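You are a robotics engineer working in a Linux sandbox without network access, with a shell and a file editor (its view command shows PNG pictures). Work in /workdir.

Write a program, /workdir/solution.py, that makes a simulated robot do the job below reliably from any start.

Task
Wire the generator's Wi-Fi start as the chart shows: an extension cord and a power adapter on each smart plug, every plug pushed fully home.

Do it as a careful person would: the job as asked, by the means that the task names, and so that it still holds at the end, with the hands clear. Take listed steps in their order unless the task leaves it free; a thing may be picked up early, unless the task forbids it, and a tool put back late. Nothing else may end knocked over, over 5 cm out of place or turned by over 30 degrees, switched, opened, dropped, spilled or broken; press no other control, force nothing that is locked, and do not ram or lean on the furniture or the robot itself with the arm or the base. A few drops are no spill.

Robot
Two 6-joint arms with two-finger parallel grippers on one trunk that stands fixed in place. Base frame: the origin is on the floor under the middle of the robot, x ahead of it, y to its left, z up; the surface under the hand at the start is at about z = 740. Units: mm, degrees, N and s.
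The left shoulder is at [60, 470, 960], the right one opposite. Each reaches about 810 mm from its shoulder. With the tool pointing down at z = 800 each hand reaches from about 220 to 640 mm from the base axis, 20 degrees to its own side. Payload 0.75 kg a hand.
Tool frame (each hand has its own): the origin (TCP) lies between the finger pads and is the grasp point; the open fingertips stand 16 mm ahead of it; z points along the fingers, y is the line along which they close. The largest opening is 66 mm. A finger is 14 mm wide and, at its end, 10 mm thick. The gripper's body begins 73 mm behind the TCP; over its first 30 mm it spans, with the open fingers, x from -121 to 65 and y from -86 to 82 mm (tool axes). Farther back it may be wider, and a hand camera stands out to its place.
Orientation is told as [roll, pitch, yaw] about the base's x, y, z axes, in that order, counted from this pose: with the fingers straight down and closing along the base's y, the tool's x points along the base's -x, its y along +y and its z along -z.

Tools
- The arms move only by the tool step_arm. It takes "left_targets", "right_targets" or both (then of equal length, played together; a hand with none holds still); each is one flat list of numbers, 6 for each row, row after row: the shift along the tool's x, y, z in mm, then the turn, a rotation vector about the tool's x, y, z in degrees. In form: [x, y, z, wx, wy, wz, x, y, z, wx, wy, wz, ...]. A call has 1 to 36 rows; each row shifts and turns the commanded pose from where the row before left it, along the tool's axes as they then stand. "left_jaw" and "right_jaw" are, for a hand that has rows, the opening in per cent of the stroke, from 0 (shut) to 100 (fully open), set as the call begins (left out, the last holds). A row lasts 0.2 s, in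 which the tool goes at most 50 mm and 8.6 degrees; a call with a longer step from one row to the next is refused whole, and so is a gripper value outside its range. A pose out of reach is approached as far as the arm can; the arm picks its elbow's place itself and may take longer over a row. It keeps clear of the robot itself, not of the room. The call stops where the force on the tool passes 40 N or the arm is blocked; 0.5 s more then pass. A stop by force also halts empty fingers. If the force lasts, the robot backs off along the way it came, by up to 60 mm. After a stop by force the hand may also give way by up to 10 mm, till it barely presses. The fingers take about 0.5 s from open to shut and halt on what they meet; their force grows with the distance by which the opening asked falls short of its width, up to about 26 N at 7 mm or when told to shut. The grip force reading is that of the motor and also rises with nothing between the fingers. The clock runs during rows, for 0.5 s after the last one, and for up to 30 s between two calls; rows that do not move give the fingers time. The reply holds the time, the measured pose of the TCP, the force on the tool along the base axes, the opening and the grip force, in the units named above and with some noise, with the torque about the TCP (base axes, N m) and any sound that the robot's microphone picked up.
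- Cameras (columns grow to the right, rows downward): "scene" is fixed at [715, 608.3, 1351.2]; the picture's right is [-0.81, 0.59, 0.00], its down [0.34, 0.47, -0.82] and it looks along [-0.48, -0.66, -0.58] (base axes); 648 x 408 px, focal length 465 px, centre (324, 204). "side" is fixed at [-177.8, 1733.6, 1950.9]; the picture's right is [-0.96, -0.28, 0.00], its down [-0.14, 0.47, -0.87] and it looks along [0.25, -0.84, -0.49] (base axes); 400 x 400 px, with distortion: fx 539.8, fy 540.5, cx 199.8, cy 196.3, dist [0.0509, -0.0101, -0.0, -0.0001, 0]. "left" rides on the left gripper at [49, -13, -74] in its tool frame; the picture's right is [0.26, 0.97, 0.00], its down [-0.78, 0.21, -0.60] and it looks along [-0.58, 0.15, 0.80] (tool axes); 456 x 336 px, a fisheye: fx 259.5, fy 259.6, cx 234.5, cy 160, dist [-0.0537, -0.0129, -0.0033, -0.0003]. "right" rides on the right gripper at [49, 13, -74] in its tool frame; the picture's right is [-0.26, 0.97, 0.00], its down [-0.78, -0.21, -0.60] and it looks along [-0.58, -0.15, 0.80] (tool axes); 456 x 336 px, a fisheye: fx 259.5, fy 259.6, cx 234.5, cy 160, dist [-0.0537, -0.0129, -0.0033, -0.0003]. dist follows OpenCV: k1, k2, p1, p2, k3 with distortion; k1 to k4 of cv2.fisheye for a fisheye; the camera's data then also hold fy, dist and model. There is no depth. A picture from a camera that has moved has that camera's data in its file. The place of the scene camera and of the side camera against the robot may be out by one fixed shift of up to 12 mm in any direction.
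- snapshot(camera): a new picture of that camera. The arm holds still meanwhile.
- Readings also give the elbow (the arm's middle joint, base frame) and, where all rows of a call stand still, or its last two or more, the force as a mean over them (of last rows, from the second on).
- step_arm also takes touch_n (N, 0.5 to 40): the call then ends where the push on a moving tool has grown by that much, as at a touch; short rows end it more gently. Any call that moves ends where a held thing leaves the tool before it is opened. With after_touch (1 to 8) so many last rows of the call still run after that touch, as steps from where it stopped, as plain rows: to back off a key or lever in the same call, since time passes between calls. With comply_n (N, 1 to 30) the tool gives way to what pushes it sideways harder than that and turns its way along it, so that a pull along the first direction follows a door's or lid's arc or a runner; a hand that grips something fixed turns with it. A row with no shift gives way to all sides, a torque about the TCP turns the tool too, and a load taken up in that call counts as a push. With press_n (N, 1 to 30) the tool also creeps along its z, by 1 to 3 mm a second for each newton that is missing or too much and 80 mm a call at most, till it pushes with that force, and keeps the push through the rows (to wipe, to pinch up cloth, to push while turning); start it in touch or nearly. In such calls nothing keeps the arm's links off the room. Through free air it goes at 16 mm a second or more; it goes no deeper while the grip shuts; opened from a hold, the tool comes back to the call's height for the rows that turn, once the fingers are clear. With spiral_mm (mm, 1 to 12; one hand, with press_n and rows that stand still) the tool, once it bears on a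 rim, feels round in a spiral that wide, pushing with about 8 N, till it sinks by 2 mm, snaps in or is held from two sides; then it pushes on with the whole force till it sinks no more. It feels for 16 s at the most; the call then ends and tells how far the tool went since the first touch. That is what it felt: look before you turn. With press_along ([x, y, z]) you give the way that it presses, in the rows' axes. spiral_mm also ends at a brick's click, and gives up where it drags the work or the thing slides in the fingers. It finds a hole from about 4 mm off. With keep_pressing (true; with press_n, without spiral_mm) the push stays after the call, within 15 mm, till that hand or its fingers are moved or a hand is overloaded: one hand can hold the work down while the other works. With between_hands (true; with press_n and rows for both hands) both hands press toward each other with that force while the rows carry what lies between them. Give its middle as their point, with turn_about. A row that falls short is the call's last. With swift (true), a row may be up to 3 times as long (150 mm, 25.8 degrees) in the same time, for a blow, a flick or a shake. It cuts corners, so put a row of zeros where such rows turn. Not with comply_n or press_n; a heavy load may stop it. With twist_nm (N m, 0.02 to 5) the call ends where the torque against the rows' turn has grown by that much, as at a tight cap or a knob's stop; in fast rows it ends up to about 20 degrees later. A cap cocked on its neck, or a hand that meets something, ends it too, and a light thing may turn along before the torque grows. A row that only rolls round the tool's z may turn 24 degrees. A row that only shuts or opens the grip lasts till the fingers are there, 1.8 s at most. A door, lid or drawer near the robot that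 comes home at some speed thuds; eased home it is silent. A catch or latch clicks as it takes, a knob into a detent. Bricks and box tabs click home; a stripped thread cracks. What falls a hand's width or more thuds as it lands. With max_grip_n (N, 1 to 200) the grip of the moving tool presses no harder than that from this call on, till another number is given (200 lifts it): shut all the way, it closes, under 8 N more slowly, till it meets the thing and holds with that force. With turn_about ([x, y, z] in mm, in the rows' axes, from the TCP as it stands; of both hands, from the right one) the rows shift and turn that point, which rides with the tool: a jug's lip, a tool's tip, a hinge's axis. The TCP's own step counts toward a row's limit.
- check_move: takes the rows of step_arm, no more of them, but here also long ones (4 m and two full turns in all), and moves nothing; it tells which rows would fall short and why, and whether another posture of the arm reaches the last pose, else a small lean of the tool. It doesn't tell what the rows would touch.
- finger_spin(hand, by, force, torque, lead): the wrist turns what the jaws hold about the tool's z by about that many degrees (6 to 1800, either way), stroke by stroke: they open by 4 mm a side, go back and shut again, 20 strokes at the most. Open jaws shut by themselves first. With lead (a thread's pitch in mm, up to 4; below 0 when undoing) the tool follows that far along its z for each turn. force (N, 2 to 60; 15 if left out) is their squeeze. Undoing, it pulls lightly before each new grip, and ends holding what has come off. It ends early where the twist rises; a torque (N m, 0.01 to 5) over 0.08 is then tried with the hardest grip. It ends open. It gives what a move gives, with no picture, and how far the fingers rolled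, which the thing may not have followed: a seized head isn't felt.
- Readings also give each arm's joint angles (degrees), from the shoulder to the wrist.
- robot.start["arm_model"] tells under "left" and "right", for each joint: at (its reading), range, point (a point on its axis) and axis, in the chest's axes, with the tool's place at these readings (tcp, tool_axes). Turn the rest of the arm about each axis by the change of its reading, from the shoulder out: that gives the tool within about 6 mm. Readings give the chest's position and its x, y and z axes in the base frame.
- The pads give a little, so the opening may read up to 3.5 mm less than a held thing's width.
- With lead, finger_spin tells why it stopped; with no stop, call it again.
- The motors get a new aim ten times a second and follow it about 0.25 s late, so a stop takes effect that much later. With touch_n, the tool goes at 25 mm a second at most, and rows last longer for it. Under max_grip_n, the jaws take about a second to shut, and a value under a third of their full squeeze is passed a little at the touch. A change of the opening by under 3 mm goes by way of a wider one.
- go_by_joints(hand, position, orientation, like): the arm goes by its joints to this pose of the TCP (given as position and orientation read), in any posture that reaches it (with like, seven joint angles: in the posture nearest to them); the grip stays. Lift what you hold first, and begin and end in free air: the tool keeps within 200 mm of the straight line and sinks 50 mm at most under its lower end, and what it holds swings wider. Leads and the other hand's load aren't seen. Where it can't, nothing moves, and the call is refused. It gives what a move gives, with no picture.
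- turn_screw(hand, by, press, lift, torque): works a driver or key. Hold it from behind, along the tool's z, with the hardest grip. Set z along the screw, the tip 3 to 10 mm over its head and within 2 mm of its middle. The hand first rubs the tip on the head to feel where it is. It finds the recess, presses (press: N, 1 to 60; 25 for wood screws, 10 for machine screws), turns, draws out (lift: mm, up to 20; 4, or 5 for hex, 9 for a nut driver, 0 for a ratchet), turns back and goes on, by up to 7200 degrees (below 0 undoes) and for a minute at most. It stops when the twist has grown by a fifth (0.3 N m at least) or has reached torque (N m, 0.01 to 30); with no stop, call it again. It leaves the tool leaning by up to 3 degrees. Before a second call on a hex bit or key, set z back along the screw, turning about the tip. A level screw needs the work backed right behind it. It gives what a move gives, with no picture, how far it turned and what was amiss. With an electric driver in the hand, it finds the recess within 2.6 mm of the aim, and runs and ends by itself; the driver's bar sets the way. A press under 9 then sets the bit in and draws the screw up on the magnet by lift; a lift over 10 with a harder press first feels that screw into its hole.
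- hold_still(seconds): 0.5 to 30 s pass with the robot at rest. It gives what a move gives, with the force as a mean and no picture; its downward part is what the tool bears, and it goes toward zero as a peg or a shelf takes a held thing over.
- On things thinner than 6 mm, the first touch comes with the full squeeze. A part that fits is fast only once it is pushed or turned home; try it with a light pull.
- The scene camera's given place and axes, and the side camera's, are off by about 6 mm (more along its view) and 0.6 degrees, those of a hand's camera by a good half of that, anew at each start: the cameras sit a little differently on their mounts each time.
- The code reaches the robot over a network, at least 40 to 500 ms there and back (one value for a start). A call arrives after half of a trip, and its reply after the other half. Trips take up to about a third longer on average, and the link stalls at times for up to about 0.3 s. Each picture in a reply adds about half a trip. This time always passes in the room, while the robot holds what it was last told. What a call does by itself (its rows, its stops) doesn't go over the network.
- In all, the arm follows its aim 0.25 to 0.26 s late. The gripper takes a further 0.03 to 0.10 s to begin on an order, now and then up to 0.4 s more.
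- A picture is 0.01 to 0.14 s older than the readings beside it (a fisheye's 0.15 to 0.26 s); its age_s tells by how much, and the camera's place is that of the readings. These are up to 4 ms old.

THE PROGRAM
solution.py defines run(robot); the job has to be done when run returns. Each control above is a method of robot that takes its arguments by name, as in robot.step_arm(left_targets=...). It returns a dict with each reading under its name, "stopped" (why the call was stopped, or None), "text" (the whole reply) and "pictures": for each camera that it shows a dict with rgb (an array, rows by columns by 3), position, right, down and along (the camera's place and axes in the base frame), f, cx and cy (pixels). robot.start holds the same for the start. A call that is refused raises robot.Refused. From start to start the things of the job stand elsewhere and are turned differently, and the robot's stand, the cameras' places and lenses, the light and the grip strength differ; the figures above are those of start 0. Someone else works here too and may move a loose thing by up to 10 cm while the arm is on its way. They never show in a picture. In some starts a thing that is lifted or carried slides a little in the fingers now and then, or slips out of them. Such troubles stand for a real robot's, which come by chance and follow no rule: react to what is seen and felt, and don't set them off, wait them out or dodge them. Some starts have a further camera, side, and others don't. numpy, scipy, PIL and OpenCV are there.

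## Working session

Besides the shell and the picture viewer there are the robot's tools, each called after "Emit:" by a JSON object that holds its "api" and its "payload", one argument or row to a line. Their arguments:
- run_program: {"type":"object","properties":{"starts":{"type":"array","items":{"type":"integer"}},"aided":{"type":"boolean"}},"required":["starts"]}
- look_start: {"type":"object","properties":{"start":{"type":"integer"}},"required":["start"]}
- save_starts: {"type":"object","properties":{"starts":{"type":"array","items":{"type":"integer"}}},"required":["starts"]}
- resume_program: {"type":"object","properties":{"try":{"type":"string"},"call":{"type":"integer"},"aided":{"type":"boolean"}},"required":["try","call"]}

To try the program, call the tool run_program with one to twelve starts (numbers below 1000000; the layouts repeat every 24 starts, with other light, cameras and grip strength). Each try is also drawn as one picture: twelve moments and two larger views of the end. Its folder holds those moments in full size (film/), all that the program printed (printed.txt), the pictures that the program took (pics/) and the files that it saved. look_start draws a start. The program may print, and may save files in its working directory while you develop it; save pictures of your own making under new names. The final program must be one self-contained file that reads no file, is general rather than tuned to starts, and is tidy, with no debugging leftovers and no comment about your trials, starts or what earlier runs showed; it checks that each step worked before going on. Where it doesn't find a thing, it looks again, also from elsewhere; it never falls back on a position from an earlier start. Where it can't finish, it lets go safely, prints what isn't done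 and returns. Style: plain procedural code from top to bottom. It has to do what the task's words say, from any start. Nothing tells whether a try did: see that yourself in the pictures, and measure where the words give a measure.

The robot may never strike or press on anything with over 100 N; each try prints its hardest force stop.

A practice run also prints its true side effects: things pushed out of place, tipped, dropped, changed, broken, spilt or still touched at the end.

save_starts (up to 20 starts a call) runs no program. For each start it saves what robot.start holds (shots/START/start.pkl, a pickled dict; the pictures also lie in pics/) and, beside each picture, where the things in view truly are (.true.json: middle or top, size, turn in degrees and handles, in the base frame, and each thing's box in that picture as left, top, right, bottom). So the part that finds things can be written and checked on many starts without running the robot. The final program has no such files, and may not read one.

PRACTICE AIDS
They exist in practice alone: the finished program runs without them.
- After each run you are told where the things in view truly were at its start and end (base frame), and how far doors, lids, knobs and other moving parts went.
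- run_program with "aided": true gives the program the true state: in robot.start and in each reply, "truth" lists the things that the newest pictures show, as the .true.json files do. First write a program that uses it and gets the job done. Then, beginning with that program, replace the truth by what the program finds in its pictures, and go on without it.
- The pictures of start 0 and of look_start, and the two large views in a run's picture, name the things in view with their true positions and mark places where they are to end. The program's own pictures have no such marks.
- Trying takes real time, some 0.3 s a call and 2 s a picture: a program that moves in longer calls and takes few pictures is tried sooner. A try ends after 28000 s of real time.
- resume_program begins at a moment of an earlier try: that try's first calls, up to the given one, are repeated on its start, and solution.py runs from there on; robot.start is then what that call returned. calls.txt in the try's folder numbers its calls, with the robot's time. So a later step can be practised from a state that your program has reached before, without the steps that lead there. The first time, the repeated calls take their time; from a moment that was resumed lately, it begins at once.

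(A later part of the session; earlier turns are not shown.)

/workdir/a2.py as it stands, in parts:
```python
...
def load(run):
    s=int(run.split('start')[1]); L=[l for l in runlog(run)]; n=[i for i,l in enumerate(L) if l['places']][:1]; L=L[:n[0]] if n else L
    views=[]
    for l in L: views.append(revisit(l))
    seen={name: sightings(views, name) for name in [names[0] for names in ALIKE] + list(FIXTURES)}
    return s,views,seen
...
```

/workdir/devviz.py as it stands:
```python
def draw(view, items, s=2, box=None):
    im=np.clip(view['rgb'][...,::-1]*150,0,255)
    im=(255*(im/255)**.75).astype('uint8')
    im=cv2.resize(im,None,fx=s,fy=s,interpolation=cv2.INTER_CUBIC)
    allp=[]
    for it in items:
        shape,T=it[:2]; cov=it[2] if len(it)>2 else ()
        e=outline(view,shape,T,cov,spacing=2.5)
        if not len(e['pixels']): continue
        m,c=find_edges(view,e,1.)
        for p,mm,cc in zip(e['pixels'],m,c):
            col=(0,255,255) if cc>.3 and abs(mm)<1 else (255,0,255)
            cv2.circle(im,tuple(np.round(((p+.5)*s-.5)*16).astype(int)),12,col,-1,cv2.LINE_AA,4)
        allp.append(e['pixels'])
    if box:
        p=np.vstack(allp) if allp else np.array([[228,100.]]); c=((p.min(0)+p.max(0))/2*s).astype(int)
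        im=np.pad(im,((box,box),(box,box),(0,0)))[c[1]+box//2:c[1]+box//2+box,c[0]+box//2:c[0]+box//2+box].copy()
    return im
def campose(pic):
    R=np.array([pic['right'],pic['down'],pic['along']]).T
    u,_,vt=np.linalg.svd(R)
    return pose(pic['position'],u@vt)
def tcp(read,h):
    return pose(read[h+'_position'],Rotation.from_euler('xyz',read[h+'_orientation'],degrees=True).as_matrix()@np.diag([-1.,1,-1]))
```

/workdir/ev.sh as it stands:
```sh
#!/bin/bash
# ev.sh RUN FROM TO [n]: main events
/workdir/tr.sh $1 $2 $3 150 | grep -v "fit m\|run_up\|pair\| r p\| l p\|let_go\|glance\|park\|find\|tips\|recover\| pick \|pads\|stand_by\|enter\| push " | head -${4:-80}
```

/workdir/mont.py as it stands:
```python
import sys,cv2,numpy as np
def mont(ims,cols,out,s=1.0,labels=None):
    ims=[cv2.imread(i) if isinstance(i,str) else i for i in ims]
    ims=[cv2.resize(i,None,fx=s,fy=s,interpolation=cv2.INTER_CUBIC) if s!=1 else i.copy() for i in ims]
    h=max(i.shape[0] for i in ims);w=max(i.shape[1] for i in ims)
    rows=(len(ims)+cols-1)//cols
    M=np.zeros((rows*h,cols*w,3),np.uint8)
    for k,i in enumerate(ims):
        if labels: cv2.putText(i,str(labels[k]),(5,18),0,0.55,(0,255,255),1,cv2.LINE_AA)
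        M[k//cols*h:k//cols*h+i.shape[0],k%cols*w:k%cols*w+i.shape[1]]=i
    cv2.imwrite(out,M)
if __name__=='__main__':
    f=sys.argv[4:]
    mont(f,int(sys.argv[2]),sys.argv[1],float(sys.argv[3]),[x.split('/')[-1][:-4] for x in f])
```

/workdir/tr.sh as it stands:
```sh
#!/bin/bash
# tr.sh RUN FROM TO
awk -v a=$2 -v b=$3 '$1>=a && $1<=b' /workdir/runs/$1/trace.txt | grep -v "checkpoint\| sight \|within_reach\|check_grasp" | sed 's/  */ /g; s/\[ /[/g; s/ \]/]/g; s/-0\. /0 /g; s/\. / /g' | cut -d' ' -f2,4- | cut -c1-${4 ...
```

```bash
cd /workdir && cat src/i_insert.py src/j_run.py hook.py t.py mk.sh ed.py
```

```text
# ---------------------------------------------------------------- plugging in
# A seat is the held thing's pose in its host's axes once it is home. The host is a box, or is held by the other hand.
# The link is the host's pose as the cameras measured it, in the axes of the hand that holds it or else of the base.

def holders(host):
    return [hand for hand in SIDE if ARMS[hand]['holds'] == host]


def anchor(host):
    return next((tool_now(hand) for hand in holders(host)), np.eye(4))


def prong_length(hand):
    return max(solid[:, 0].max() for solid, _ in SHAPES[kind_of(ARMS[hand]['holds'])]['solids'])


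def prong_tips(hand, home):
    """How deep the prongs are in, and how far off the middle."""
    return carry(inverse(home) @ held_pose(hand), (prong_length(hand), 0, 0))


def backed_off(hand, home, gap):
    """The tool's pose with the held thing this far short of home."""
    return home @ pose((-gap, 0, 0)) @ inverse(ARMS[hand]['grasp'])


def measure(hand, host, link, unsure=False):
    """Looks at the held thing and its host together; renews the grasps and returns the link."""
    hands = [hand] + holders(host)
    views = [look(looker) for looker in hands]
    shapes = [held_shape(hand, host), shape_of(host)]
    if host in FIXTURES:
        outside = max(carry(inverse(link), held_pose(hand)[:3, 3])[2], .5)
        shapes[0]['solids'] = [(np.minimum(solid, (outside, 99, 99)), mix) for solid, mix in shapes[0]['solids']]
    priors = ([inverse(held_pose(hand)) @ anchor(host) @ link]
              + [inverse(ARMS[looker]['mount']) @ ARMS[looker]['grasp'] for looker in hands])
    starts = [pose((shift, 0, 0)) @ priors[0] for shift in ((0, -4, 4) if unsure else (0,))]
    if unsure and host in FIXTURES:
        found = refine(views[0], shapes[1], link, 28, (4, 4, 4, 2, 2, 2), covering=covers(shapes[0], priors[1]))
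        starts = [inverse(priors[1]) @ found['T']]
    spreads = [(4, 3, 3, 1.5, 1.5, 1.5)] + [(1, 1, .3, .3, .3, .3) if host in FIXTURES else (1, 1, 1, 2, 2, 2)] * len(hands)
    poses, matches = max((fit_pair(views, shapes, [start] + priors[1:], priors, spreads) for start in starts),
                         key=lambda result: sum(result[1][1::2]))
    for looker, T in zip(hands, poses[1:]):
        ARMS[looker]['grasp'] = ARMS[looker]['mount'] @ T
    link = inverse(anchor(host)) @ held_pose(hand) @ poses[0]
    astray = any(length(link[:3, 3] - ARMS[holder]['grasp'][:3, 3]) > 10 for holder in holders(host))
    if astray or min(matches[::2]) < .3 or max(matches[1::2]) < .35:
        raise Trouble(f'the {ARMS[hand]["holds"]} is not seen at the {host}')
    return link


def enter(hand, host, seat, link):
    """Lines the prongs up before their holes and slips them in with little force.
    Prongs that miss skid over the face, so the next try starts from the other side of the holes."""
    spots_to_try = [(0, 0), (0, 0), (0, 0), (0, .9), (0, -.9), (.7, .3), (-.7, .3), (0, 1.8), (0, -1.8),
                    (.7, -.7), (-.7, -.7), (0, 2.7), (0, -2.7)]
    skids, aside = [], np.array((0, .9 * (host in FIXTURES)))
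    for attempt in range(45):
        home = anchor(host) @ link @ seat @ pose((0, *aside))
        run_up(hand, backed_off(hand, home, prong_length(hand) + (1.8 if attempt else 3.5)), home[:3, 0], attempt)
        link = measure(hand, host, link)
        home = anchor(host) @ link @ seat
        depth, *start = prong_tips(hand, home)
        if length(start - aside) > 1 or length(angles(inverse(home) @ held_pose(hand))) > 3:
            continue
        for way, force in ((2 - depth, 5), (2, 0)):
            aims = onward(hand, pose(home[:3, 0] * way) @ tool_now(hand))
            drive({hand: aims + [aims[-1] + give(hand, home[:3, 3], force * home[:3, 0])]}, pace=1.5)
            link = measure(hand, host, link)
            depth, *end = prong_tips(hand, anchor(host) @ link @ seat)
            if depth > 1.9:
                return link
            if depth < .6:
                break
        go_straight(hand, pose(-4 * home[:3, 0]) @ tool_now(hand), pace=4)
        skids.append(np.subtract(end, start))
        if len(skids) == len(spots_to_try):
            break
        aside = np.clip(spots_to_try[len(skids)] - np.mean(skids, axis=0) * (.5, .9)[len(skids) % 2], -3.5, 3.5)
    raise Trouble(f'the {ARMS[hand]["holds"]} does not enter the {host}')


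def push(hand, host, seat, link, most):
    """Pushes along the prongs, harder step by step, until they snap home."""
    braced = {holder: joints_now(holder) for holder in holders(host)}
    for force in (6, *range(12, most + 1, 3)):
        home = anchor(host) @ link @ seat
        way, point = home[:3, 0], home[:3, 3]
        gap = prong_length(hand) - prong_tips(hand, home)[0]
        if 'snap' in HEARD or gap < -4 or max(length(force_now(either)) for either in SIDE) > 33:
            break
        goal = backed_off(hand, home, gap - 1)
        q = solve(hand, goal)
        aims = {holder: [aim_for(holder, joints) + give(holder, point, -force * way)]
                for holder, joints in braced.items()}
        aims[hand] = [aim_for(hand, q, np.clip((solve(hand, pose(way) @ goal) - q) / .03, -1, 1))
                      + give(hand, point, force * way)]
        drive(aims, pace=2.5)


def push_home(hand, host, seat, link):
    """Pushes until the held thing is heard or seen to be home, easing off and lining it up anew in between."""
    name = ARMS[hand]['holds']
    LOOSE.add(name)
    gaps = []
    for most in (30, 42, 48, 48):
        attempt_to(push, hand, host, seat, link, most)
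        attempt_to(relax, [hand] + holders(host))
        if 'snap' not in HEARD:
            with suppress(Trouble):
                link = measure(hand, host, link)
                gaps.append(prong_length(hand) - prong_tips(hand, anchor(host) @ link @ seat)[0])
        if 'snap' in HEARD or len(gaps) > 2 and max(gaps[-2:]) < 1.3:
            LOOSE.discard(name)
            return


def insert(hand, host, seat):
    """From just before its host, puts the held thing in."""
    for holder in [hand] + holders(host):
        check_grasp(holder, host)
    link = next((ARMS[holder]['grasp'] for holder in holders(host)), PLACES[host])
    go_straight(hand, backed_off(hand, anchor(host) @ link @ seat, prong_length(hand) + 9))
    HEARD.discard('snap')
    push_home(hand, host, seat, enter(hand, host, seat, measure(hand, host, link, True)))


def box_seat(hand, box, label):
    """Of the ways in which the held thing fits a box's socket, the one that the hand takes most freely."""
    room, points = obstacles(), hand_points(round(opening_now(hand)) + 12)
    rolls = range(0, 360, 15 if box == 'relay' else 180)
    seats = [pose((0, SOCKET_GAP * (1 if label == 'STOP' else -1), 0), turn((0, 0, roll)) @ turn((0, 90, 0)))
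             for roll in rolls]

    def freedom(seat):
        poses = [backed_off(hand, PLACES[box] @ seat, gap) for gap in (9, 45)]
        return ease(hand, poses, points, room) + min(slack(solve(hand, T)) for T in poses) / 100

    seat = max(seats, key=freedom)
    if freedom(seat) < 0:
        raise Trouble(f'the hand cannot reach {label} on the {box}')
    return seat


def leave_in_box(hand, box, seat):
    arm = ARMS[hand]
    SEATS[arm['holds']] = box, seat
    RELEASES[arm['holds']] = tool_now(hand), {key: arm[key] for key in ('holds', 'grasp', 'hold')}
    note_place(box, PLACES[box])
    let_go(hand)


def uncover(hand, name):
    """A cord that is in the outlet may have dragged its smart plug up to this plug or across its cord.
    Lays that smart plug farther back."""
    for smart in [host for socket, (host, _) in SEATS.items()
                  if 'socket' in socket and socket.replace('socket', 'plug') in SEATS]:
        find(hand, smart)
        find(hand, name)
        x, y, _ = PLACES[name][:3, 3]
        if PLACES[smart][0, 3] < x + 65 and y < PLACES['outlet'][1, 3]:
            fetch(SIDE, smart, lambda T: T[0, 3] > min(x + 90, 520) and abs(heading(T) - 90) < 35, 8, hand)


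def plug_into_box(name, box, label):
    hand = FIXTURES[box]
    park(OTHER[hand])
    if name in CORD_PLUGS and not attempt_to(uncover, hand, name):
        recover()
    pick(hand, name)
    seat = box_seat(hand, box, label)
    travel(hand, backed_off(hand, PLACES[box] @ seat, 40), pace=25)
    insert(hand, box, seat)
    leave_in_box(hand, box, seat)


def check_plug(name):
    """Takes hold of a plug in a box again, and pushes it home if it has come up. If it is gone, so is its seat."""
    (box, seat), (T, holding) = SEATS[name], RELEASES[name]
    hand = FIXTURES[box]
    park(OTHER[hand])
    travel(hand, T @ pose((0, 0, -45)), **jaw(hand, holding['hold'].width + 16))
    go_straight(hand, T, pace=8)
    grip(hand, 0)
    del SEATS[name]
    if opening_now(hand) < holding['hold'].width * .6:
        raise Trouble(f'the {name} has come out of the {box}')
    ARMS[hand].update(holding)
    HEARD.discard('snap')
    link, depth = held_pose(hand) @ inverse(seat), 0
    with suppress(Trouble):
        check_grasp(hand, box)
        link = measure(hand, box, PLACES[box], True)
        depth = prong_tips(hand, link @ seat)[0]
    if name in LOOSE or depth < prong_length(hand) - 1:
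        push_home(hand, box, seat, link)
    if name in LOOSE:
        raise Trouble(f'the {name} does not go home')
    leave_in_box(hand, box, seat)


def meeting(host, seat):
    """The seat, or its upside down twin, and the tools' poses for joining what the hands hold.
    They meet low and close to where the host lay, so that a cord keeps its shape."""
    def tools(place, roll, seat):
        T = place @ pose(rotation=(roll, 0, 0))
        return {'left': T @ inverse(ARMS['left']['grasp'] @ seat), 'right': T @ inverse(ARMS['right']['grasp'])}

    roll, seat = min(product(range(0, 360, 45), (seat, seat @ pose(rotation=(180, 0, 0)))),
                     key=lambda choice: max(T[2, 2] for T in tools(np.eye(4), *choice).values()))
    room, points = obstacles(), {hand: laden_points(hand) for hand in SIDE}
    near = PLACES[host] @ seat @ pose((-35, 0, 0))
    shifts = range(-180, 181, 30)
    places = sorted(product(shifts, shifts, (0, 20, 40, 70, 100), range(54, 127, 12)),
                    key=lambda place: length((place[0], place[1], 2 * place[2], 2.5 * (place[3] - heading(near)))))
    for least in (.7, .1):
        for x, y, z, yaw in places:
            poses = tools(pose((near[0, 3] + x, near[1, 3] + y, BENCH + 50 + z), (0, 0, yaw)), roll, seat)
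            away = pose(turn((0, 0, yaw)) @ (-40, 0, 0)) @ poses['right']
            if (tethered(ARMS['right']['holds'], poses['right'] @ ARMS['right']['grasp'])
                    and all(twist(hand, T) < CORDED_TWIST for hand, T in poses.items())
                    and ease('right', [poses['right'], away], points['right'], room, 10) > least
                    and ease('left', [poses['left']], points['left'], room, 10) > least):
                return seat, poses['left'], away
    raise Trouble('the hands have no room to meet')


def stand_by(other):
    """Lifts the right hand just clear of where the left has to go. Farther back it would run over its lead."""
    x, y, _ = tool_now('right')[:3, 3]
    edge = carry(other, hand_points(STROKE))[:, 1].min()
    travel('right', leaning((np.clip(x, 330, 500), min(y, edge - 90), BENCH + 80), 90, 35), pace=25)


def join(host, facing, name, seat):
    """Plugs a thing, with the right hand, into a host in the left, and lays both down by the smart plug."""
    park('right')
    grasp = within_reach('left', host, facing)
    park('left')
    pick('right', name)
    stand_by(grasp_pose(host, PLACES[host], grasp))
    pick('left', host, facing)
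    seat, left, right = meeting(host, seat)
    travel('left', left, pace=25)
    relax(['left'])
    travel('right', right, pace=25)
    insert('right', host, seat)
    if family(host) == 'smart plug':
        keeper, SEATS[name] = 'left', (host, seat)
    else:
        keeper, SEATS[host] = 'right', (name, inverse(seat))
    let_go(OTHER[keeper])
    if keeper == 'right':
        plug = host.replace('socket', 'plug')
        glance('left', plug, PLACES[plug][:3, 3], distance=230)
    park(OTHER[keeper])
    lay_down(keeper)


# ---------------------------------------------------------------- the job

ROUNDS = 3


def free_hand(hand):
    """Draws a hand back, lays down what it still holds and takes it clear."""
    if ARMS[hand]['holds'] in set(PLACES) - set(SEATS) and opening_now(hand) > 6:
        go_straight(hand, pose(-25 * held_pose(hand)[:3, 0]) @ tool_now(hand))
        lay_down(hand)
    elif ARMS[hand]['holds'] or tool_now(hand)[2, 3] < BENCH + 80:
        let_go(hand)
    park(hand)


def recover():
    attempt_to(relax, SIDE)
    for hand in ('right', 'left'):
        if not any(attempt_to(free_hand, hand) for _ in range(3)):
            attempt_to(let_go, hand)


def check_plugs():
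    """Goes over the loose plugs in the boxes; over all of them if one was heard to come out."""
    doubtful = [name for name in RELEASES if name in SEATS and (name in LOOSE or 'pop' in HEARD)]
    HEARD.discard('pop')
    for name in doubtful:
        if not attempt_to(check_plug, name):
            recover()


def run(robot):
    if not survey(begin(robot)):
        print('Nothing is wired: not all parts were found.')
        return
    jobs = {f'{label} barrel': (plug_into_box, f'{label} barrel', 'relay', label) for label in ('START', 'STOP')}
    chains = [('START', 'green', 'green smart plug'), ('STOP', 'orange', 'red smart plug')]
    for label, colour, smart in chains:
        jobs[f'{label} adapter'] = (join, smart, 180, f'{label} adapter', pose((-37.1, 0, 0)))
        jobs[f'{colour} socket'] = (join, f'{colour} socket', 0, smart, pose(rotation=(0, 0, 180)))
    for label, colour, _ in chains[::-1]:
        jobs[f'{colour} plug'] = (plug_into_box, f'{colour} plug', 'outlet', label)
    for _ in range(ROUNDS):
        for name, (job, *arguments) in jobs.items():
            for setbacks in (SNAGS, FUMBLES, LAID):
                setbacks.clear()
            for _ in range(3):
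                if name not in SEATS and not attempt_to(job, *arguments):
                    recover()
        check_plugs()
    recover()
    missing = [name for name in jobs if name not in SEATS or (LOOSE & {name, SEATS[name][0]})]
    print('Not plugged in: ' + ', '.join(missing) + '.' if missing else 'Everything is plugged in.')


# ================= development hook
import pickle, time, sys, traceback
np.set_printoptions(precision=1, suppress=True, linewidth=200)
DEV = {'call': 0, 'depth': 0, 'log': [], 'quiet': 0, 'out': open('trace.txt', 'w', buffering=1), 't0': time.time(), 'states': {}}
def note(*a): print('%4d %5.0f' % (DEV['call'], ROBOT['reply']['time'] if ROBOT else 0), ' ' * DEV['depth'], *a, file=DEV['out'])
class Spy:
    def __init__(s, r): s.r, s.start, s.Refused = r, r.start, r.Refused
    def snapshot(s, **k):
        r = s.r.snapshot(**k); DEV['call'] += 1; DEV['truth'] = r.get('truth'); return r
    def step_arm(s, **k):
        r = s.r.step_arm(**k); DEV['call'] += 1
        extra = [l for l in r['text'].split('\n') if not l.startswith(('time', 'left_', 'right_', 'chest', 'left joints', 'right joints', 'truth', 'stops so far'))]
        if extra: note('TEXT', extra)
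        if DEV.get('loud'):
            ROBOT['reply'] = r
            note('   ', *[f"{h[0]} p{tool_now(h)[:3,3]} F{np.array(r[h+'_force'])} o{r[h+'_opening']}" for h in SIDE if h + '_targets' in k])
        return r
def brief(v):
    if isinstance(v, (dict, list)): return ''
    if isinstance(v, Grasp): return 'G(%s f%d s%d t%d)' % (v.point, v.facing, v.swing, v.tilt)
    if isinstance(v, np.ndarray) and v.shape == (4, 4): return '%s/%.0f' % (v[:3, 3].round(), heading(v))
    return str(v) if isinstance(v, (str, int, bool, float, np.ndarray)) else '.'
def traced(name, loud=False, after=None):
    f = globals()[name]
    def g(*a, **k):
        note(name, *map(brief, a)); DEV['depth'] += 1; was = DEV.get('loud'); DEV['loud'] = loud or was
        try:
            r = f(*a, **k)
            if after: after(r, *a)
            return r
        except Trouble as t:
            if not hasattr(t, 'told'): note('TROUBLE', t); t.told = True
            raise
        finally: DEV['depth'] -= 1; DEV['loud'] = was
    globals()[name] = g
def plain_arms(): return pickle.loads(pickle.dumps({h: {**a, 'hold': tuple(a.get('hold') or ())} for h, a in ARMS.items()}))
def overlay(view, shape, T, cov):
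    e = outline(view, shape, T, cov, spacing=2.5)
    if len(e['pixels']):
        m, c = find_edges(view, e, 1.); view['entry']['dots'].append((np.float32(e['pixels']), (c > .3) & (abs(m) < 1)))
_look, _refine, _fit_pair, _detect = look, refine, fit_pair, detect
def look(hand, picture=None):
    view = _look(hand, picture); f = sys._getframe(1)
    tag = f.f_back.f_code.co_name if f.f_code.co_name[0] == '<' else f.f_code.co_name
    view['entry'] = {'call': DEV['call'], 'hand': hand, 'tag': tag, 'dots': [], 'joints': view['joints'], 'camera': view['camera'], 'truth': DEV.get('truth'),
                     'arms': plain_arms(), 'reply': {k: v for k, v in ROBOT['reply'].items() if k not in ('pictures', 'truth', 'arm_model')}, 'places': dict(PLACES), 'seats': dict(SEATS)}
    DEV['log'].append(view['entry']); return view
def detect(view, shape, *r):
    DEV['quiet'] += 1; R = _detect(view, shape, *r); DEV['quiet'] -= 1
    for f in R: overlay(view, shape, f['T'], view['covering'])
    return R
def refine(view, shape, guess, *a, **k):
    f = _refine(view, shape, guess, *a, **k)
    if not DEV['quiet']:
        if view['entry']['tag'] != 'measure': overlay(view, shape, f['T'], view['covering'])
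        note('fit m%.2f sh%.2f' % (f['match'], f['share']), 'd', offset(inverse(guess) @ seen_pose(f)))
    return f
def fit_pair(views, shapes, poses, priors, spreads, *a):
    P, m = _fit_pair(views, shapes, poses, priors, spreads, *a)
    for k, v in enumerate(views):
        own = P[k + 1]; oth = own @ (inverse(P[0]) if k else P[0])
        overlay(v, shapes[k], own, v['covering'] + (covers(shapes[1 - k], oth) if len(views) > 1 else [])); overlay(v, shapes[1 - k], oth, v['covering'] + covers(shapes[k], own))
        v['entry']['pair'] = (poses, priors, P)
    note('pair', np.round(m, 2).tolist(), 'dX', offset(inverse(priors[0]) @ P[0]), 'slip', *[offset(inverse(a) @ b) for a, b in zip(priors[1:], P[1:])])
    return P, m
_measure = measure
def measure(hand, host, link, *a):
    link = _measure(hand, host, link, *a); home = anchor(host) @ link @ DEV['seat']
    note('tips', prong_tips(hand, home), 'ang', angles(inverse(home) @ held_pose(hand)))
    return link
_insert = insert
def insert(hand, host, seat):
    DEV['seat'] = seat; return _insert(hand, host, seat)
def checkpoint(*a):
    DEV['states'][DEV['call']] = pickle.dumps((PLACES, SEATS, plain_arms())); note('checkpoint')
def restore(robot, folder, call):
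    D = pickle.load(open(f'/workdir/runs/{folder}/log.pkl', 'rb'))
    P, S, A = pickle.loads(D['states'][call]) if call in D['states'] else [(l['places'], l['seats'], l['arms']) for l in D['log'] if l['call'] == call][0]
    for a in A.values(): a['hold'] = a['hold'] and Grasp(*a['hold'])
    PLACES.update(P); SEATS.update(S); ARMS.update(A); DEV['call'] = call
    ROBOT.update(robot=robot, reply=robot.start)
for n in ('recover', 'find', 'fetch', 'make_way', 'bring_closer', 'make_room', 'hand_over', 'put_down', 'let_go', 'park', 'lay_down', 'sight', 'enter', 'within_reach', 'stand_by', 'uncover'): traced(n)
for n in ('plug_into_box', 'join', 'pick', 'insert'): traced(n, after=checkpoint)
traced('push', True); traced('check_plug')
traced('survey', after=lambda r, *a: (note(r, ARMS['left']['bias'], ARMS['right']['bias'], *[f'{n} {brief(T)}' for n, T in PLACES.items()]), checkpoint()))
traced('take', after=lambda r, h, *a: note('opening', opening_now(h)))
traced('glance'); traced('meeting', after=lambda r, *a: note('meet', brief(r[1]), brief(r[2])))
traced('check_grasp', after=lambda r, h, *a: note('pads', carry(inverse(ARMS[h]['grasp']), (0, 0, 8)), 'lean %.0f' % np.degrees(np.arcsin(ARMS[h]['grasp'][2, 0]))))
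_run_up = run_up
def run_up(hand, T, *d):
    _run_up(hand, T, *d); note('run_up miss', offset(inverse(T) @ tool_now(hand)))
_grip, _onward = grip, onward
def onward(hand, T): DEV['goal'] = T; return _onward(hand, T)
def grip(hand, opening):
    if opening == 0: note('before shutting: miss (base)', tool_now(hand)[:3, 3] - DEV['goal'][:3, 3], 'F', np.array(ROBOT['reply'][hand + '_force']))
    _grip(hand, opening)
def developing(f):
    def g(robot):
        try: f(Spy(robot))
        except Exception: print(traceback.format_exc()[-900:])
        finally:
            note('end: real %.0f s, cpu %.0f s, mem %d' % (time.time() - DEV['t0'], time.process_time(), __import__('resource').getrusage(0).ru_maxrss / 1000))
            pickle.dump({'log': DEV['log'], 'states': DEV['states']}, open('log.pkl', 'wb'))
    return g
run = developing(run)
#!/bin/bash
# no arguments: the final program; else the sources with the given development files
cd /workdir; cat src/*.py "$@" > solution.py; python3 -m py_compile solution.py
def edit(name,*pairs):
    p='/workdir/'+name if '.' in name else __import__('glob').glob(f'/workdir/src/{name}_*.py')[0]; s=open(p).read()
    for a,b in zip(pairs[::2],pairs[1::2]):
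        assert s.count(a)==1,(p,s.count(a),a); s=s.replace(a,b)
    open(p,'w').write(s)
```

```bash
cd /workdir && ./ev.sh 037_start63 300 620 140
```

```text
303 join orange socket 0 red smart plug [0 0 0.]/180
305 fetch orange socket  0 left
305 take left orange socket G((-105, 0) f180 s12 t-24) False
312 before shutting: miss (base) [0.5 0.6 2.9] F [-6.7 3.7 7.9]
314 opening 6.1
314 put_down left [512 95 750.]/-64
320 fetch orange socket  0 left
320 fetch orange socket  8 left
320 hand_over left orange socket
320 fetch orange socket  8
320 make_way orange socket
320 fetch orange plug  8
322 take left orange plug G((-75, 0) f180 s0 t-12) False
329 before shutting: miss (base) [0.1 0 0.3] F [-4.5 3.5 2.7]
331 opening 7.6
331 put_down left [522 186 750.]/-73
338 fetch orange socket  0 left
338 take left orange socket G((-75, 0) f180 s0 t0) False
343 before shutting: miss (base) [1.2 0.3 2.4] F [-7.2 5.8 6.3]
345 opening 6.2
345 put_down left [460 160 750.]/-81
367 fetch orange socket  0 left
367 take left orange socket G((-75, 0) f180 s0 t0) False
372 before shutting: miss (base) [0 1.2 0.2] F [-3.5 2.3 3.3]
374 opening 6.2
374 put_down left [482 279 750.]/-92
380 fetch orange socket  0 left
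380 take left orange socket G((-105, 0) f180 s0 t-50) False
398 TROUBLE the hand does not settle over the orange socket
402 join orange socket 0 red smart plug [0 0 0.]/180
404 fetch orange socket  0 left
404 fetch orange socket  8 left
404 take left orange socket G((-40, 0) f180 s12 t-50) False
409 before shutting: miss (base) [1.4 -1 0.4] F [-1.2 0.9 0.6]
411 opening 20.2
411 put_down left [326 298 750.]/-100
420 take right red smart plug G((-18.5, 5.1) f0 s0 t32) True
429 before shutting: miss (base) [-1.5 -0.6 -1.] F [-3.8 -2.6 1.9]
431 opening 61.3
435 take left orange socket G((-14, 0) f0 s0 t35) True
442 before shutting: miss (base) [0.1 -1.5 0.1] F [-1.8 0.2 2.7]
444 opening 25.6
445 meeting orange socket [0 0 0.]/180
445 meet [323 184 819.]/-103 [302 108 812.]/78
448 insert right orange socket [0 0 0.]/180
467 TEXT ['heard: snap']
473 lay_down right
473 put_down right [322 66 756.]/78
477 plug_into_box orange plug outlet STOP
478 uncover left orange plug
480 fetch orange plug  0 left
480 take left orange plug G((-14, 0) f180 s-12 t0) False
485 before shutting: miss (base) [1.5 0.7 -0.8] F [-3 1.6 1.6]
487 opening 28.4
487 put_down left [519 307 750.]/-42
493 fetch orange plug  0 left
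493 fetch orange plug  8 left
493 hand_over left orange plug
493 make_way orange plug
493 fetch green plug  8
495 take left green plug G((-14, 0) f0 s0 t0) False
500 before shutting: miss (base) [-1 0.7 -0.9] F [-3.3 1.4 2.2]
502 opening 25.7
502 put_down left [481 221 750.]/-69
509 fetch orange plug  0 left
509 fetch orange plug  8 left
509 hand_over left orange plug
509 make_way orange plug
509 fetch orange plug  8 left
509 bring_closer left orange plug 0
509 fetch orange plug  8 left
509 take left orange plug G((-14, 0) f180 s0 t0) False
514 before shutting: miss (base) [3.7 -0.2 1.4] F [-0.1 0 1.3]
516 opening 25.4
516 put_down left [499 160 750.]/9
522 fetch orange plug  0 left
522 fetch orange plug  8 left
522 hand_over left orange plug
522 make_way orange plug
522 fetch orange plug  8 left
522 bring_closer left orange plug 0
522 fetch orange plug  8 left
522 take left orange plug G((-14, 0) f0 s0 t0) False
530 before shutting: miss (base) [0 -0.7 0.8] F [1.1 -0.3 1.8]
532 opening 25.6
532 put_down left [474 93 750.]/-23
539 fetch orange plug  0 left
539 take left orange plug G((-14, 0) f180 s0 t0) False
544 before shutting: miss (base) [1.1 0.2 -0.5] F [-3.9 3.9 1.1]
546 opening 25.5
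546 put_down left [312 287 750.]/-77
600 TROUBLE the orange plug is nowhere to be seen
601 plug_into_box orange plug outlet STOP
601 uncover left orange plug
```

View /workdir/runs/037_start63/film.png

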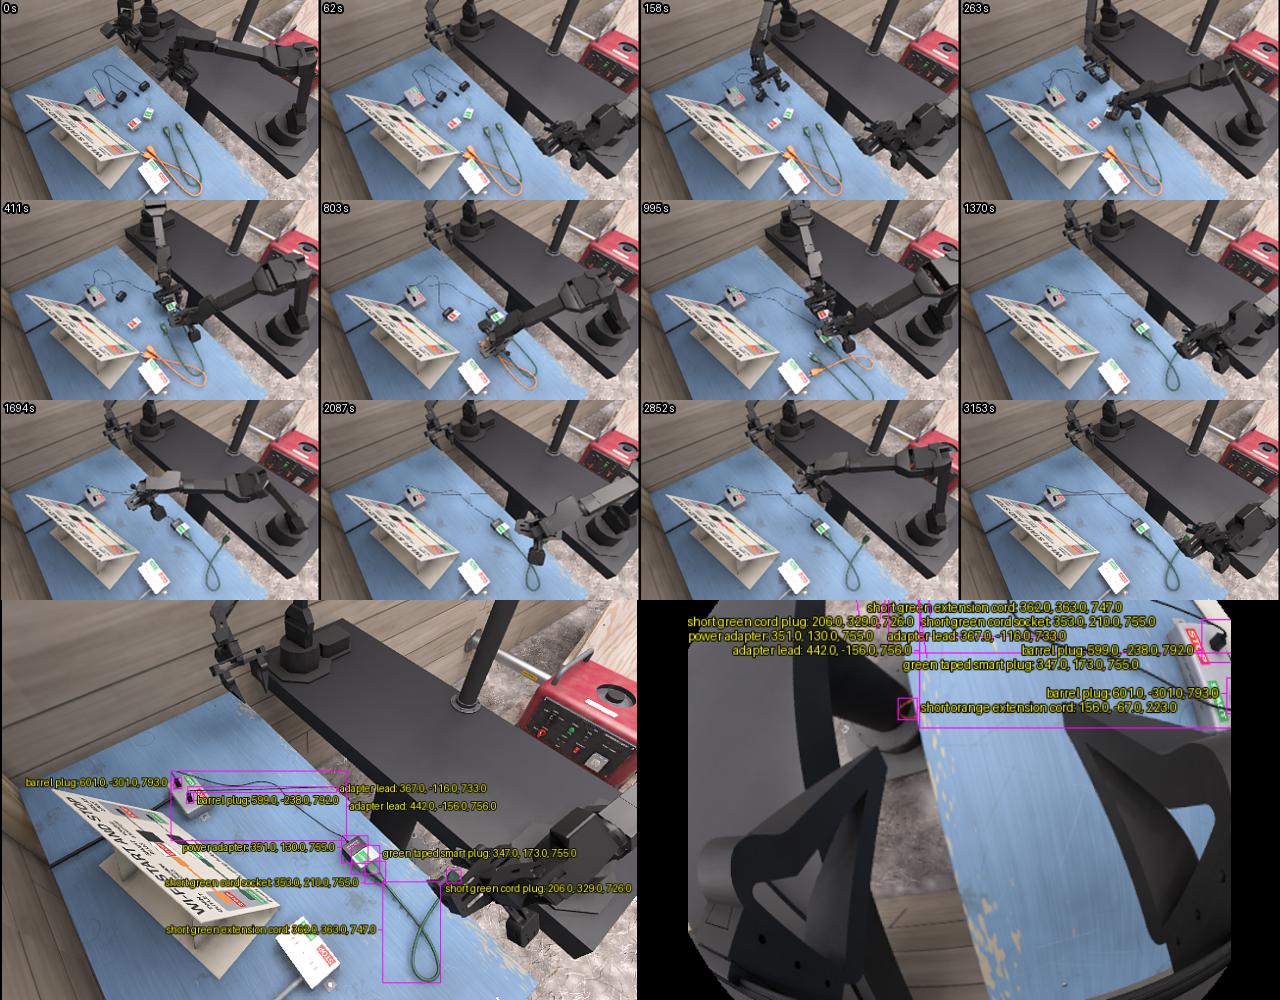

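```bash
cd /workdir && ls shots/0 shots/0/pics; cat vp.sh; cat s43.py | head -80; ls runs | tail -30; cat off.py; cat show.py
```

```text
shots/0:
pics
start.pkl

shots/0/pics:
000_left.json
000_left.png
000_left.true.json
000_right.json
000_right.png
000_right.true.json
000_scene.json
000_scene.png
000_scene.true.json
000_side.json
000_side.png
000_side.true.json
#!/bin/bash
cd /workdir; (python3 s16.py 'range(0,24,2)' 0 > /tmp/o0 2>&1 &  python3 s16.py 'range(1,24,2)' 1 > /tmp/o1 2>&1; wait); sort -n /tmp/o0 /tmp/o1 | sed 's/fetch /f/g; s/ by / /g'; echo fetches $(cat /tmp/o0 /tmp/o1 | grep -o fetch | wc -l) old $(cat /tmp/p0 /tmp/p1 | grep -o fetch | wc -l)
# virtual: plugs at odd headings before the last two jobs
import sys; sys.argv=['',sys.argv[1],'9']
src=open('s16.py').read().replace("        try: j(*r)\n","""        if n in CORD_PLUGS or 'socket' in n:
            rng=np.random.default_rng(s*7+len(n))
            for _ in range(50):
                T=pose((*(PLACES[n][:2,3]+rng.normal(0,30,2)),BENCH+10.5),(0,0,rng.uniform(-70,0) if rng.random()<.7 else rng.uniform(-220,-140)))
                if clearance(carry(T,load_points(n)),obstacles([n]))>3 and T[0,3]>290: PLACES[n]=T; row.append('[%s %d]'%(n,heading(T))); break
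        try: j(*r)
""")
exec(src)
031_start40
031_start41
031_start45
031_start55
031_start59
032_start38
033_start38
034_start34
034_start38
035_start38
035_start40
035_start59
036_start48
036_start49
036_start50
036_start51
036_start52
036_start53
036_start54
036_start56
036_start57
037_start58
037_start60
037_start61
037_start62
037_start63
037_start64
037_start79
037_start81
037_start83
import pickle,json,glob,time,sys,types
exec(''.join(open(f).read() for f in sorted(glob.glob(__import__('os').environ.get('SRC','/workdir/src')+'/*.py'))))
exec(open('/workdir/devviz.py').read())
from mont import mont
np.set_printoptions(precision=2, suppress=True, linewidth=170)
NAME={'short orange cord socket':'orange socket','short orange cord plug':'orange plug','short green cord socket':'green socket','short green cord plug':'green plug','power adapter':'adapter','barrel plug':'barrel','green taped smart plug':'green smart plug','red taped smart plug':'red smart plug'}
def truth_pose(t):
    n=t['name']; c=np.array(t['centre'],float)
    if 'smart' in n: return pose(c,(0,0,t['yaw']-90))@pose((10.9,-5.1,0))
    d=10.5 if 'barrel' in n else 15.8 if 'adapter' in n else 25.8 if 'socket' in n else 18.2
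    return pose(c,(0,0,t['yaw']+90))@pose((d,0,0))
def truths(s):
    TR={}
    for k in (s%24,s%24+24):
        for f in glob.glob(f'/workdir/shots/{k}/pics/*.true.json') if k==s or s>39 else []:
            for t in json.load(open(f))['things']: TR[t['name'],tuple(t['centre'])]=t
    return list(TR.values())
def fake(s):
    return begin(types.SimpleNamespace(start=pickle.load(open(f'/workdir/shots/{s}/start.pkl','rb'))))
def errors(s):
    out={}
    for n,W in PLACES.items():
        C=[truth_pose(t) for t in truths(s) if NAME.get(t['name'])==kind_of(n)]
        if C: T=min(C,key=lambda T:length(T[:3,3]-W[:3,3])); out[n]=np.r_[W[:3,3]-T[:3,3],wrap(heading(W)-heading(T))].round(1)
    return out
def layouts(): return {**pickle.load(open('/workdir/lay0.pkl','rb')),**pickle.load(open('/workdir/lay1.pkl','rb'))}
def topview(P,sc=.42,extra=()):
    im=np.full((int(620*sc),int(1050*sc),3),235,np.uint8); px=lambda p:np.int32(np.c_[(500-p[:,1])*sc,(800-p[:,0])*sc])
    for n,T in P.items():
        col=(0,140,255) if 'orange' in n else (0,0,255) if 'red' in n else (0,140,0) if 'green' in n else (0,0,0) if ' ' in n else (150,150,150)
        for sol,m in SHAPES[kind_of(n)]['solids']: cv2.fillConvexPoly(im,cv2.convexHull(px(carry(T,sol))),col)
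    for pts,col in extra:
        for p in px(pts): cv2.circle(im,tuple(p),1,col,-1)
    cv2.rectangle(im,(0,0),im.shape[1::-1],(0,0,0)); return im
def runlog(run):
    d=glob.glob('/workdir/runs/'+run)[0]; L=pickle.load(open(d+'/log.pkl','rb'))['log']
    F={h:sorted(glob.glob(f'{d}/pics/*_{h}.png'),key=lambda f:int(f.split('/')[-1].split('_')[0]))[L[0]['tag']!='begin' and glob.glob(f'{d}/pics/000_{h}.png')!=[]:] for h in SIDE}
    for l in L: l['file']=F[l['hand']].pop(0) if F[l['hand']] else None
    return L
def picture(l):
    p=json.load(open(l['file'][:-3]+'json')); p['rgb']=cv2.imread(l['file'])[...,::-1]; return p
def revisit(l,arms=True):
    ROBOT['reply']=l['reply']
    if arms:
        ARMS.update(pickle.loads(pickle.dumps(l['arms']))); PLACES.clear(); PLACES.update(l['places']); SEATS.clear(); SEATS.update(l['seats'])
        for a in ARMS.values(): a['hold']=a['hold'] and Grasp(*a['hold'])
    return look(l['hand'],picture(l))
import sys,pickle,glob,cv2,numpy as np
from mont import mont
# show.py RUN calls|tags [scale] [cols] [crop x0 y0 x1 y1]
d=glob.glob('/workdir/runs/'+sys.argv[1])[0]; L=pickle.load(open(d+'/log.pkl','rb'))['log']
sel=eval(sys.argv[2]); s=float(sys.argv[3]) if len(sys.argv)>3 else 1.
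box=eval(sys.argv[4]) if len(sys.argv)>4 else (0,0,456,336); dots=len(sys.argv)<6
ims=[];lab=[]
F={h:sorted(glob.glob(f'{d}/pics/*_{h}.png'),key=lambda f:int(f.split('/')[-1].split('_')[0]))[L[0]['tag']!='begin' and glob.glob(f'{d}/pics/000_{h}.png')!=[]:] for h in ('left','right')}
for l in L:
    f=[F[l['hand']].pop(0)] if F[l['hand']] else []
    if l['call'] in sel or l['tag'] in sel:
        if not f: continue
        im=(255*(cv2.imread(f[0])/255)**.8).astype('uint8'); im=cv2.resize(im,None,fx=s,fy=s,interpolation=cv2.INTER_CUBIC)
        for P,good in l['dots']*dots:
            for p,g in zip(P,good): cv2.circle(im,tuple(np.round(((p+.5)*s-.5)*16).astype(int)),10 if s<2 else 14,(0,255,255) if g else (255,0,255),-1,cv2.LINE_AA,4)
        x0,y0,x1,y1=[int(v*s) for v in box]; ims.append(im[y0:y1,x0:x1].copy()); lab.append(f"{l['call']} {l['hand'][0]} {l['tag']}")
mont(ims,min(len(ims),int(1850/ims[0].shape[1])),'/workdir/v/a.png',1,lab)
```

```bash
cd /workdir && python3 -c "
import json,glob
for f in sorted(glob.glob('shots/15/pics/*.true.json'))[:3]:
    print(f); print(json.dumps(json.load(open(f)))[:2500])
"; grep -l "virtual\|def fake" s*.py
```

```text
shots/15/pics/000_left.true.json
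{"time_s": 0.0, "things": [{"name": "short orange extension cord", "centre": [506.0, 305.0, 748.0], "corners": [[460.0, 398.0, 751.0], [528.0, 183.0, 749.0], [541.0, 190.0, 746.0], [502.0, 411.0, 750.0]], "top_z": 753.0, "box": [256, 134, 374, 164]}, {"name": "short orange cord socket", "centre": [528.0, 158.0, 750.0], "size": [27.0, 21.0, 52.0], "yaw": 0.0, "tilt": 92, "foot_top_z": [739.0, 761.0], "box": [225, 135, 256, 155]}, {"name": "short orange cord plug", "centre": [557.0, 162.0, 750.0], "size": [27.0, 21.0, 68.0], "yaw": 29.0, "tilt": 98, "foot_top_z": [735.0, 766.0], "box": [219, 152, 259, 171]}, {"name": "short green extension cord", "centre": [433.0, 281.0, 747.0], "corners": [[359.0, 173.0, 750.0], [423.0, 153.0, 751.0], [489.0, 368.0, 747.0], [442.0, 384.0, 743.0]], "top_z": 752.0, "box": [258, 53, 370, 151]}, {"name": "short green cord socket", "centre": [351.0, 150.0, 750.0], "size": [27.0, 21.0, 52.0], "yaw": 160.0, "tilt": 90, "foot_top_z": [740.0, 761.0], "box": [252, 25, 289, 57]}, {"name": "short green cord plug", "centre": [412.0, 122.0, 751.0], "size": [27.0, 21.0, 68.0], "yaw": 160.0, "tilt": 89, "foot_top_z": [740.0, 761.0], "box": [218, 60, 261, 93]}, {"name": "adapter lead", "centre": [501.0, -343.0, 743.0], "corners": [[459.0, -461.0, 741.0], [504.0, -468.0, 741.0], [539.0, -182.0, 746.0], [485.0, -218.0, 755.0]], "top_z": 756.0, "box": [-29, 29, 61, 132]}, {"name": "power adapter", "centre": [473.0, -190.0, 755.0], "size": [56.0, 30.0, 63.0], "yaw": 24.0, "tilt": 90, "foot_top_z": [740.0, 770.0], "box": [30, 61, 70, 107]}, {"name": "barrel plug", "centre": [530.0, -162.0, 746.0], "size": [13.0, 13.0, 46.0], "yaw": 24.0, "tilt": 90, "foot_top_z": [740.0, 753.0]}, {"name": "adapter lead", "centre": [394.0, -333.0, 743.0], "corners": [[337.0, -199.0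, 755.0], [392.0, -458.0, 741.0], [437.0, -453.0, 741.0], [398.0, -177.0, 746.0]], "top_z": 756.0, "box": [-22, -17, 80, 83]}, {"name": "power adapter", "centre": [331.0, -169.0, 755.0], "size": [56.0, 30.0, 63.0], "yaw": 10.0, "tilt": 90, "foot_top_z": [740.0, 770.0], "box": [37, -26, 94, 32]}, {"name": "barrel plug", "centre": [394.0, -155.0, 746.0], "size": [13.0, 13.0, 46.0], "yaw": 10.0, "tilt": 90, "foot_top_z": [740.0, 753.0], "box": [57, 31, 83, 48]}, {"name": "green taped smart plug", "centre": [419.0, 0.0, 755.0], "size": [62.0, 31.0, 52.0], "yaw": -147.0, "tilt": 90, "foot_top_z": [740.0, 771.0], "box": [126, 40, 178, 94]}, {"name": "red taped smart plug", "centre": [512.0, 4
shots/15/pics/000_right.true.json
{"time_s": 0.0, "things": [{"name": "short orange extension cord", "centre": [506.0, 305.0, 748.0], "corners": [[460.0, 398.0, 751.0], [528.0, 183.0, 749.0], [541.0, 190.0, 746.0], [502.0, 411.0, 750.0]], "top_z": 753.0, "box": [484, 73, 492, 88]}, {"name": "short orange cord socket", "centre": [528.0, 158.0, 750.0], "size": [27.0, 21.0, 52.0], "yaw": 0.0, "tilt": 92, "foot_top_z": [739.0, 761.0], "box": [469, 67, 491, 96]}, {"name": "short orange cord plug", "centre": [557.0, 162.0, 750.0], "size": [27.0, 21.0, 68.0], "yaw": 29.0, "tilt": 98, "foot_top_z": [735.0, 766.0], "box": [469, 73, 492, 112]}, {"name": "short green extension cord", "centre": [433.0, 281.0, 747.0], "corners": [[359.0, 173.0, 750.0], [423.0, 153.0, 751.0], [489.0, 368.0, 747.0], [442.0, 384.0, 743.0]], "top_z": 752.0}, {"name": "short green cord socket", "centre": [351.0, 150.0, 750.0], "size": [27.0, 21.0, 52.0], "yaw": 160.0, "tilt": 90, "foot_top_z": [740.0, 761.0]}, {"name": "short green cord plug", "centre": [412.0, 122.0, 751.0], "size": [27.0, 21.0, 68.0], "yaw": 160.0, "tilt":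 89, "foot_top_z": [740.0, 761.0], "box": [455, 4, 476, 34]}, {"name": "adapter lead", "centre": [501.0, -343.0, 743.0], "corners": [[459.0, -461.0, 741.0], [504.0, -468.0, 741.0], [539.0, -182.0, 746.0], [485.0, -218.0, 755.0]], "top_z": 756.0, "box": [128, 68, 322, 124]}, {"name": "power adapter", "centre": [473.0, -190.0, 755.0], "size": [56.0, 30.0, 63.0], "yaw": 24.0, "tilt": 90, "foot_top_z": [740.0, 770.0], "box": [306, 27, 361, 86]}, {"name": "barrel plug", "centre": [530.0, -162.0, 746.0], "size": [13.0, 13.0, 46.0], "yaw": 24.0, "tilt": 90, "foot_top_z": [740.0, 753.0], "box": [342, 79, 368, 98]}, {"name": "adapter lead", "centre": [394.0, -333.0, 743.0], "corners": [[337.0, -199.0, 755.0], [392.0, -458.0, 741.0], [437.0, -453.0, 741.0], [398.0, -177.0, 746.0]], "top_z": 756.0, "box": [111, -44, 345, 80]}, {"name": "power adapter", "centre": [331.0, -169.0, 755.0], "size": [56.0, 30.0, 63.0], "yaw": 10.0, "tilt": 90, "foot_top_z": [740.0, 770.0], "box": [293, -78, 365, -17]}, {"name": "barrel plug", "centre": [394.0, -155.0, 746.0], "size": [13.0, 13.0, 46.0], "yaw": 10.0, "tilt": 90, "foot_top_z": [740.0, 753.0], "box": [326, -19, 367, 8]}, {"name": "green taped smart plug", "centre": [419.0, 0.0, 755.0], "size": [62.0, 31.0, 52.0], "yaw": -147.0, "tilt": 90, "foot_top_z": [740.0, 771.0], "box": [405, -15, 461, 55]}, {"name": "red taped smart plug", "centre": [512.0, 4.0, 755.0], "size": [62.0
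shots/15/pics/000_scene.true.json
{"time_s": 0.0, "things": [{"name": "short orange extension cord", "centre": [506.0, 305.0, 748.0], "corners": [[460.0, 398.0, 751.0], [528.0, 183.0, 749.0], [541.0, 190.0, 746.0], [502.0, 411.0, 750.0]], "top_z": 753.0, "box": [214, 313, 268, 408]}, {"name": "short orange cord socket", "centre": [528.0, 158.0, 750.0], "size": [27.0, 21.0, 52.0], "yaw": 0.0, "tilt": 92, "foot_top_z": [739.0, 761.0], "box": [214, 288, 229, 315]}, {"name": "short orange cord plug", "centre": [557.0, 162.0, 750.0], "size": [27.0, 21.0, 68.0], "yaw": 29.0, "tilt": 98, "foot_top_z": [735.0, 766.0], "box": [195, 291, 218, 321]}, {"name": "short green extension cord", "centre": [433.0, 281.0, 747.0], "corners": [[359.0, 173.0, 750.0], [423.0, 153.0, 751.0], [489.0, 368.0, 747.0], [442.0, 384.0, 743.0]], "top_z": 752.0, "box": [243, 292, 309, 408]}, {"name": "short green cord socket", "centre": [351.0, 150.0, 750.0], "size": [27.0, 21.0, 52.0], "yaw": 160.0, "tilt": 90, "foot_top_z": [740.0, 761.0], "box": [305, 273, 319, 298]}, {"name": "short green cord plug", "centre": [412.0, 122.0, 751.0], "size": [27.0, 21.0, 68.0], "yaw": 160.0, "tilt": 89, "foot_top_z": [740.0, 761.0], "box": [272, 265, 288, 294]}, {"name": "adapter lead", "centre": [501.0, -343.0, 743.0], "corners": [[459.0, -461.0, 741.0], [504.0, -468.0, 741.0], [539.0, -182.0, 746.0], [485.0, -218.0, 755.0]], "top_z": 756.0, "box": [214, 127, 250, 190]}, {"name": "power adapter", "centre": [473.0, -190.0, 755.0], "size": [56.0, 30.0, 63.0], "yaw": 24.0, "tilt": 90, "foot_top_z": [740.0, 770.0], "box": [230, 172, 256, 195]}, {"name": "barrel plug", "centre": [530.0, -162.0, 746.0], "size": [13.0, 13.0, 46.0], "yaw": 24.0, "tilt": 90, "foot_top_z": [740.0, 753.0], "box": [217, 190, 226, 201]}, {"name":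 "adapter lead", "centre": [394.0, -333.0, 743.0], "corners": [[337.0, -199.0, 755.0], [392.0, -458.0, 741.0], [437.0, -453.0, 741.0], [398.0, -177.0, 746.0]], "top_z": 756.0, "box": [250, 127, 295, 185]}, {"name": "power adapter", "centre": [331.0, -169.0, 755.0], "size": [56.0, 30.0, 63.0], "yaw": 10.0, "tilt": 90, "foot_top_z": [740.0, 770.0], "box": [286, 172, 311, 193]}, {"name": "barrel plug", "centre": [394.0, -155.0, 746.0], "size": [13.0, 13.0, 46.0], "yaw": 10.0, "tilt": 90, "foot_top_z": [740.0, 753.0], "box": [272, 185, 279, 197]}, {"name": "green taped smart plug", "centre": [419.0, 0.0, 755.0], "size": [62.0, 31.0, 52.0], "yaw": -147.0, "tilt": 90, "foot_top_z": [740.0, 771.0], "box": [252, 220, 284, 248]}, {"
s43.py
```

```bash
cd /workdir && cat s16.py; cat mont.py; cat > s44.py <<'E'
from off import *
ims=[];lab=[]
for s in range(24):
    im=cv2.imread(f'shots/{s}/pics/000_scene.png')[120:408,130:440]
    ims.append(im); lab.append(str(s))
mont(ims,6,'/workdir/v/a.png',1,lab)
E
python3 s44.py
```

```text
exec(open('off.py').read())
L=layouts(); fake(0)
TOOL={}; row=[]
PARK={h:leaning((330, 330 * SIDE[h], 930), -90 * SIDE[h], 35) for h in SIDE}
def tool_now(h): return TOOL[h]
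def opening_now(h): return ARMS[h]['hold'].width if ARMS[h]['holds'] else 66
def travel(h,T,*a,**k): TOOL[h]=T
def find(*a): pass
def glance(*a,**k): pass
def relax(*a): pass
def check_grasp(*a): pass
def insert(hand,host,seat): TOOL[hand]=backed_off(hand,anchor(host)@next((ARMS[h]['grasp'] for h in holders(host)),PLACES[host])@seat,0)
def take(h,n,g,working):
    TOOL[h]=grasp_pose(n,PLACES[n],g); ARMS[h].update(holds=n,grasp=inverse(grasp_pose(n,PLACES[n],g._replace(swing=0)))@PLACES[n],hold=g._replace(swing=0))
    if not working: row.append('fetch %s %s'%(h[0],n))
    elif grasp_ease(h,n,PLACES[n],g,obstacles([n]))<=0: row.append('nudge '+n)
def put_down(h,T):
    n=ARMS[h]['holds']; d=length(T[:2,3]-PLACES[n][:2,3])
    if d>50: row.append('(%s by %d)'%(n,d))
    note_place(n,T); ARMS[h]['holds']=None
def let_go(h): ARMS[h]['holds']=None
_m=meeting
def meeting(host,seat):
    r=_m(host,seat); T=r[1]@ARMS['left']['grasp']; d=T[:3,3]-PLACES[host][:3,3]
    if 'socket' in host and (length(d[:2])>70 or d[2]>65): row.append('meet %s %s'%(host,d.round()))
    return r
ims=[]
for s in eval(sys.argv[1]):
    t0=time.time()
    PLACES.clear(); SEATS.clear(); PLACES.update(L[s][0]); PLACES.setdefault('outlet',pose((0,522,.7))@PLACES['relay']); row.clear(); TOOL.update(PARK)
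    for a in ARMS.values(): a['holds']=None
    a=topview(PLACES,.3)
    jobs = {f'{label} barrel': (plug_into_box, f'{label} barrel', 'relay', label) for label in ('START', 'STOP')}
    chains = [('START', 'green', 'green smart plug'), ('STOP', 'orange', 'red smart plug')]
    for label, colour, smart in chains:
        jobs[f'{label} adapter'] = (join, smart, 180, f'{label} adapter', pose((-37.1, 0, 0)))
        jobs[f'{colour} socket'] = (join, f'{colour} socket', 0, smart, pose(rotation=(0, 0, 180)))
    for label, colour, _ in chains[::-1]:
        jobs[f'{colour} plug'] = (plug_into_box, f'{colour} plug', 'outlet', label)
    for n,(j,*r) in jobs.items():
        globals().get("LAID",[]).clear()
        try: j(*r)
        except Trouble as t:
            row.append('**%s**'%t)
            for x in ARMS.values(): x['holds']=None
        TOOL.update(PARK)
    print(s,'%.0fs'%(time.time()-t0),'; '.join(row).replace(' smart plug','S').replace('orange','or'),flush=True)
    ims.append(np.vstack([a,topview(PLACES,.3)]))
pickle.dump(ims,open('/tmp/ims%s.pkl'%sys.argv[2],'wb'))
import sys,cv2,numpy as np
def mont(ims,cols,out,s=1.0,labels=None):
    ims=[cv2.imread(i) if isinstance(i,str) else i for i in ims]
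    ims=[cv2.resize(i,None,fx=s,fy=s,interpolation=cv2.INTER_CUBIC) if s!=1 else i.copy() for i in ims]
    h=max(i.shape[0] for i in ims);w=max(i.shape[1] for i in ims)
    rows=(len(ims)+cols-1)//cols
    M=np.zeros((rows*h,cols*w,3),np.uint8)
    for k,i in enumerate(ims):
        if labels: cv2.putText(i,str(labels[k]),(5,18),0,0.55,(0,255,255),1,cv2.LINE_AA)
        M[k//cols*h:k//cols*h+i.shape[0],k%cols*w:k%cols*w+i.shape[1]]=i
    cv2.imwrite(out,M)
if __name__=='__main__':
    f=sys.argv[4:]
    mont(f,int(sys.argv[2]),sys.argv[1],float(sys.argv[3]),[x.split('/')[-1][:-4] for x in f])
```

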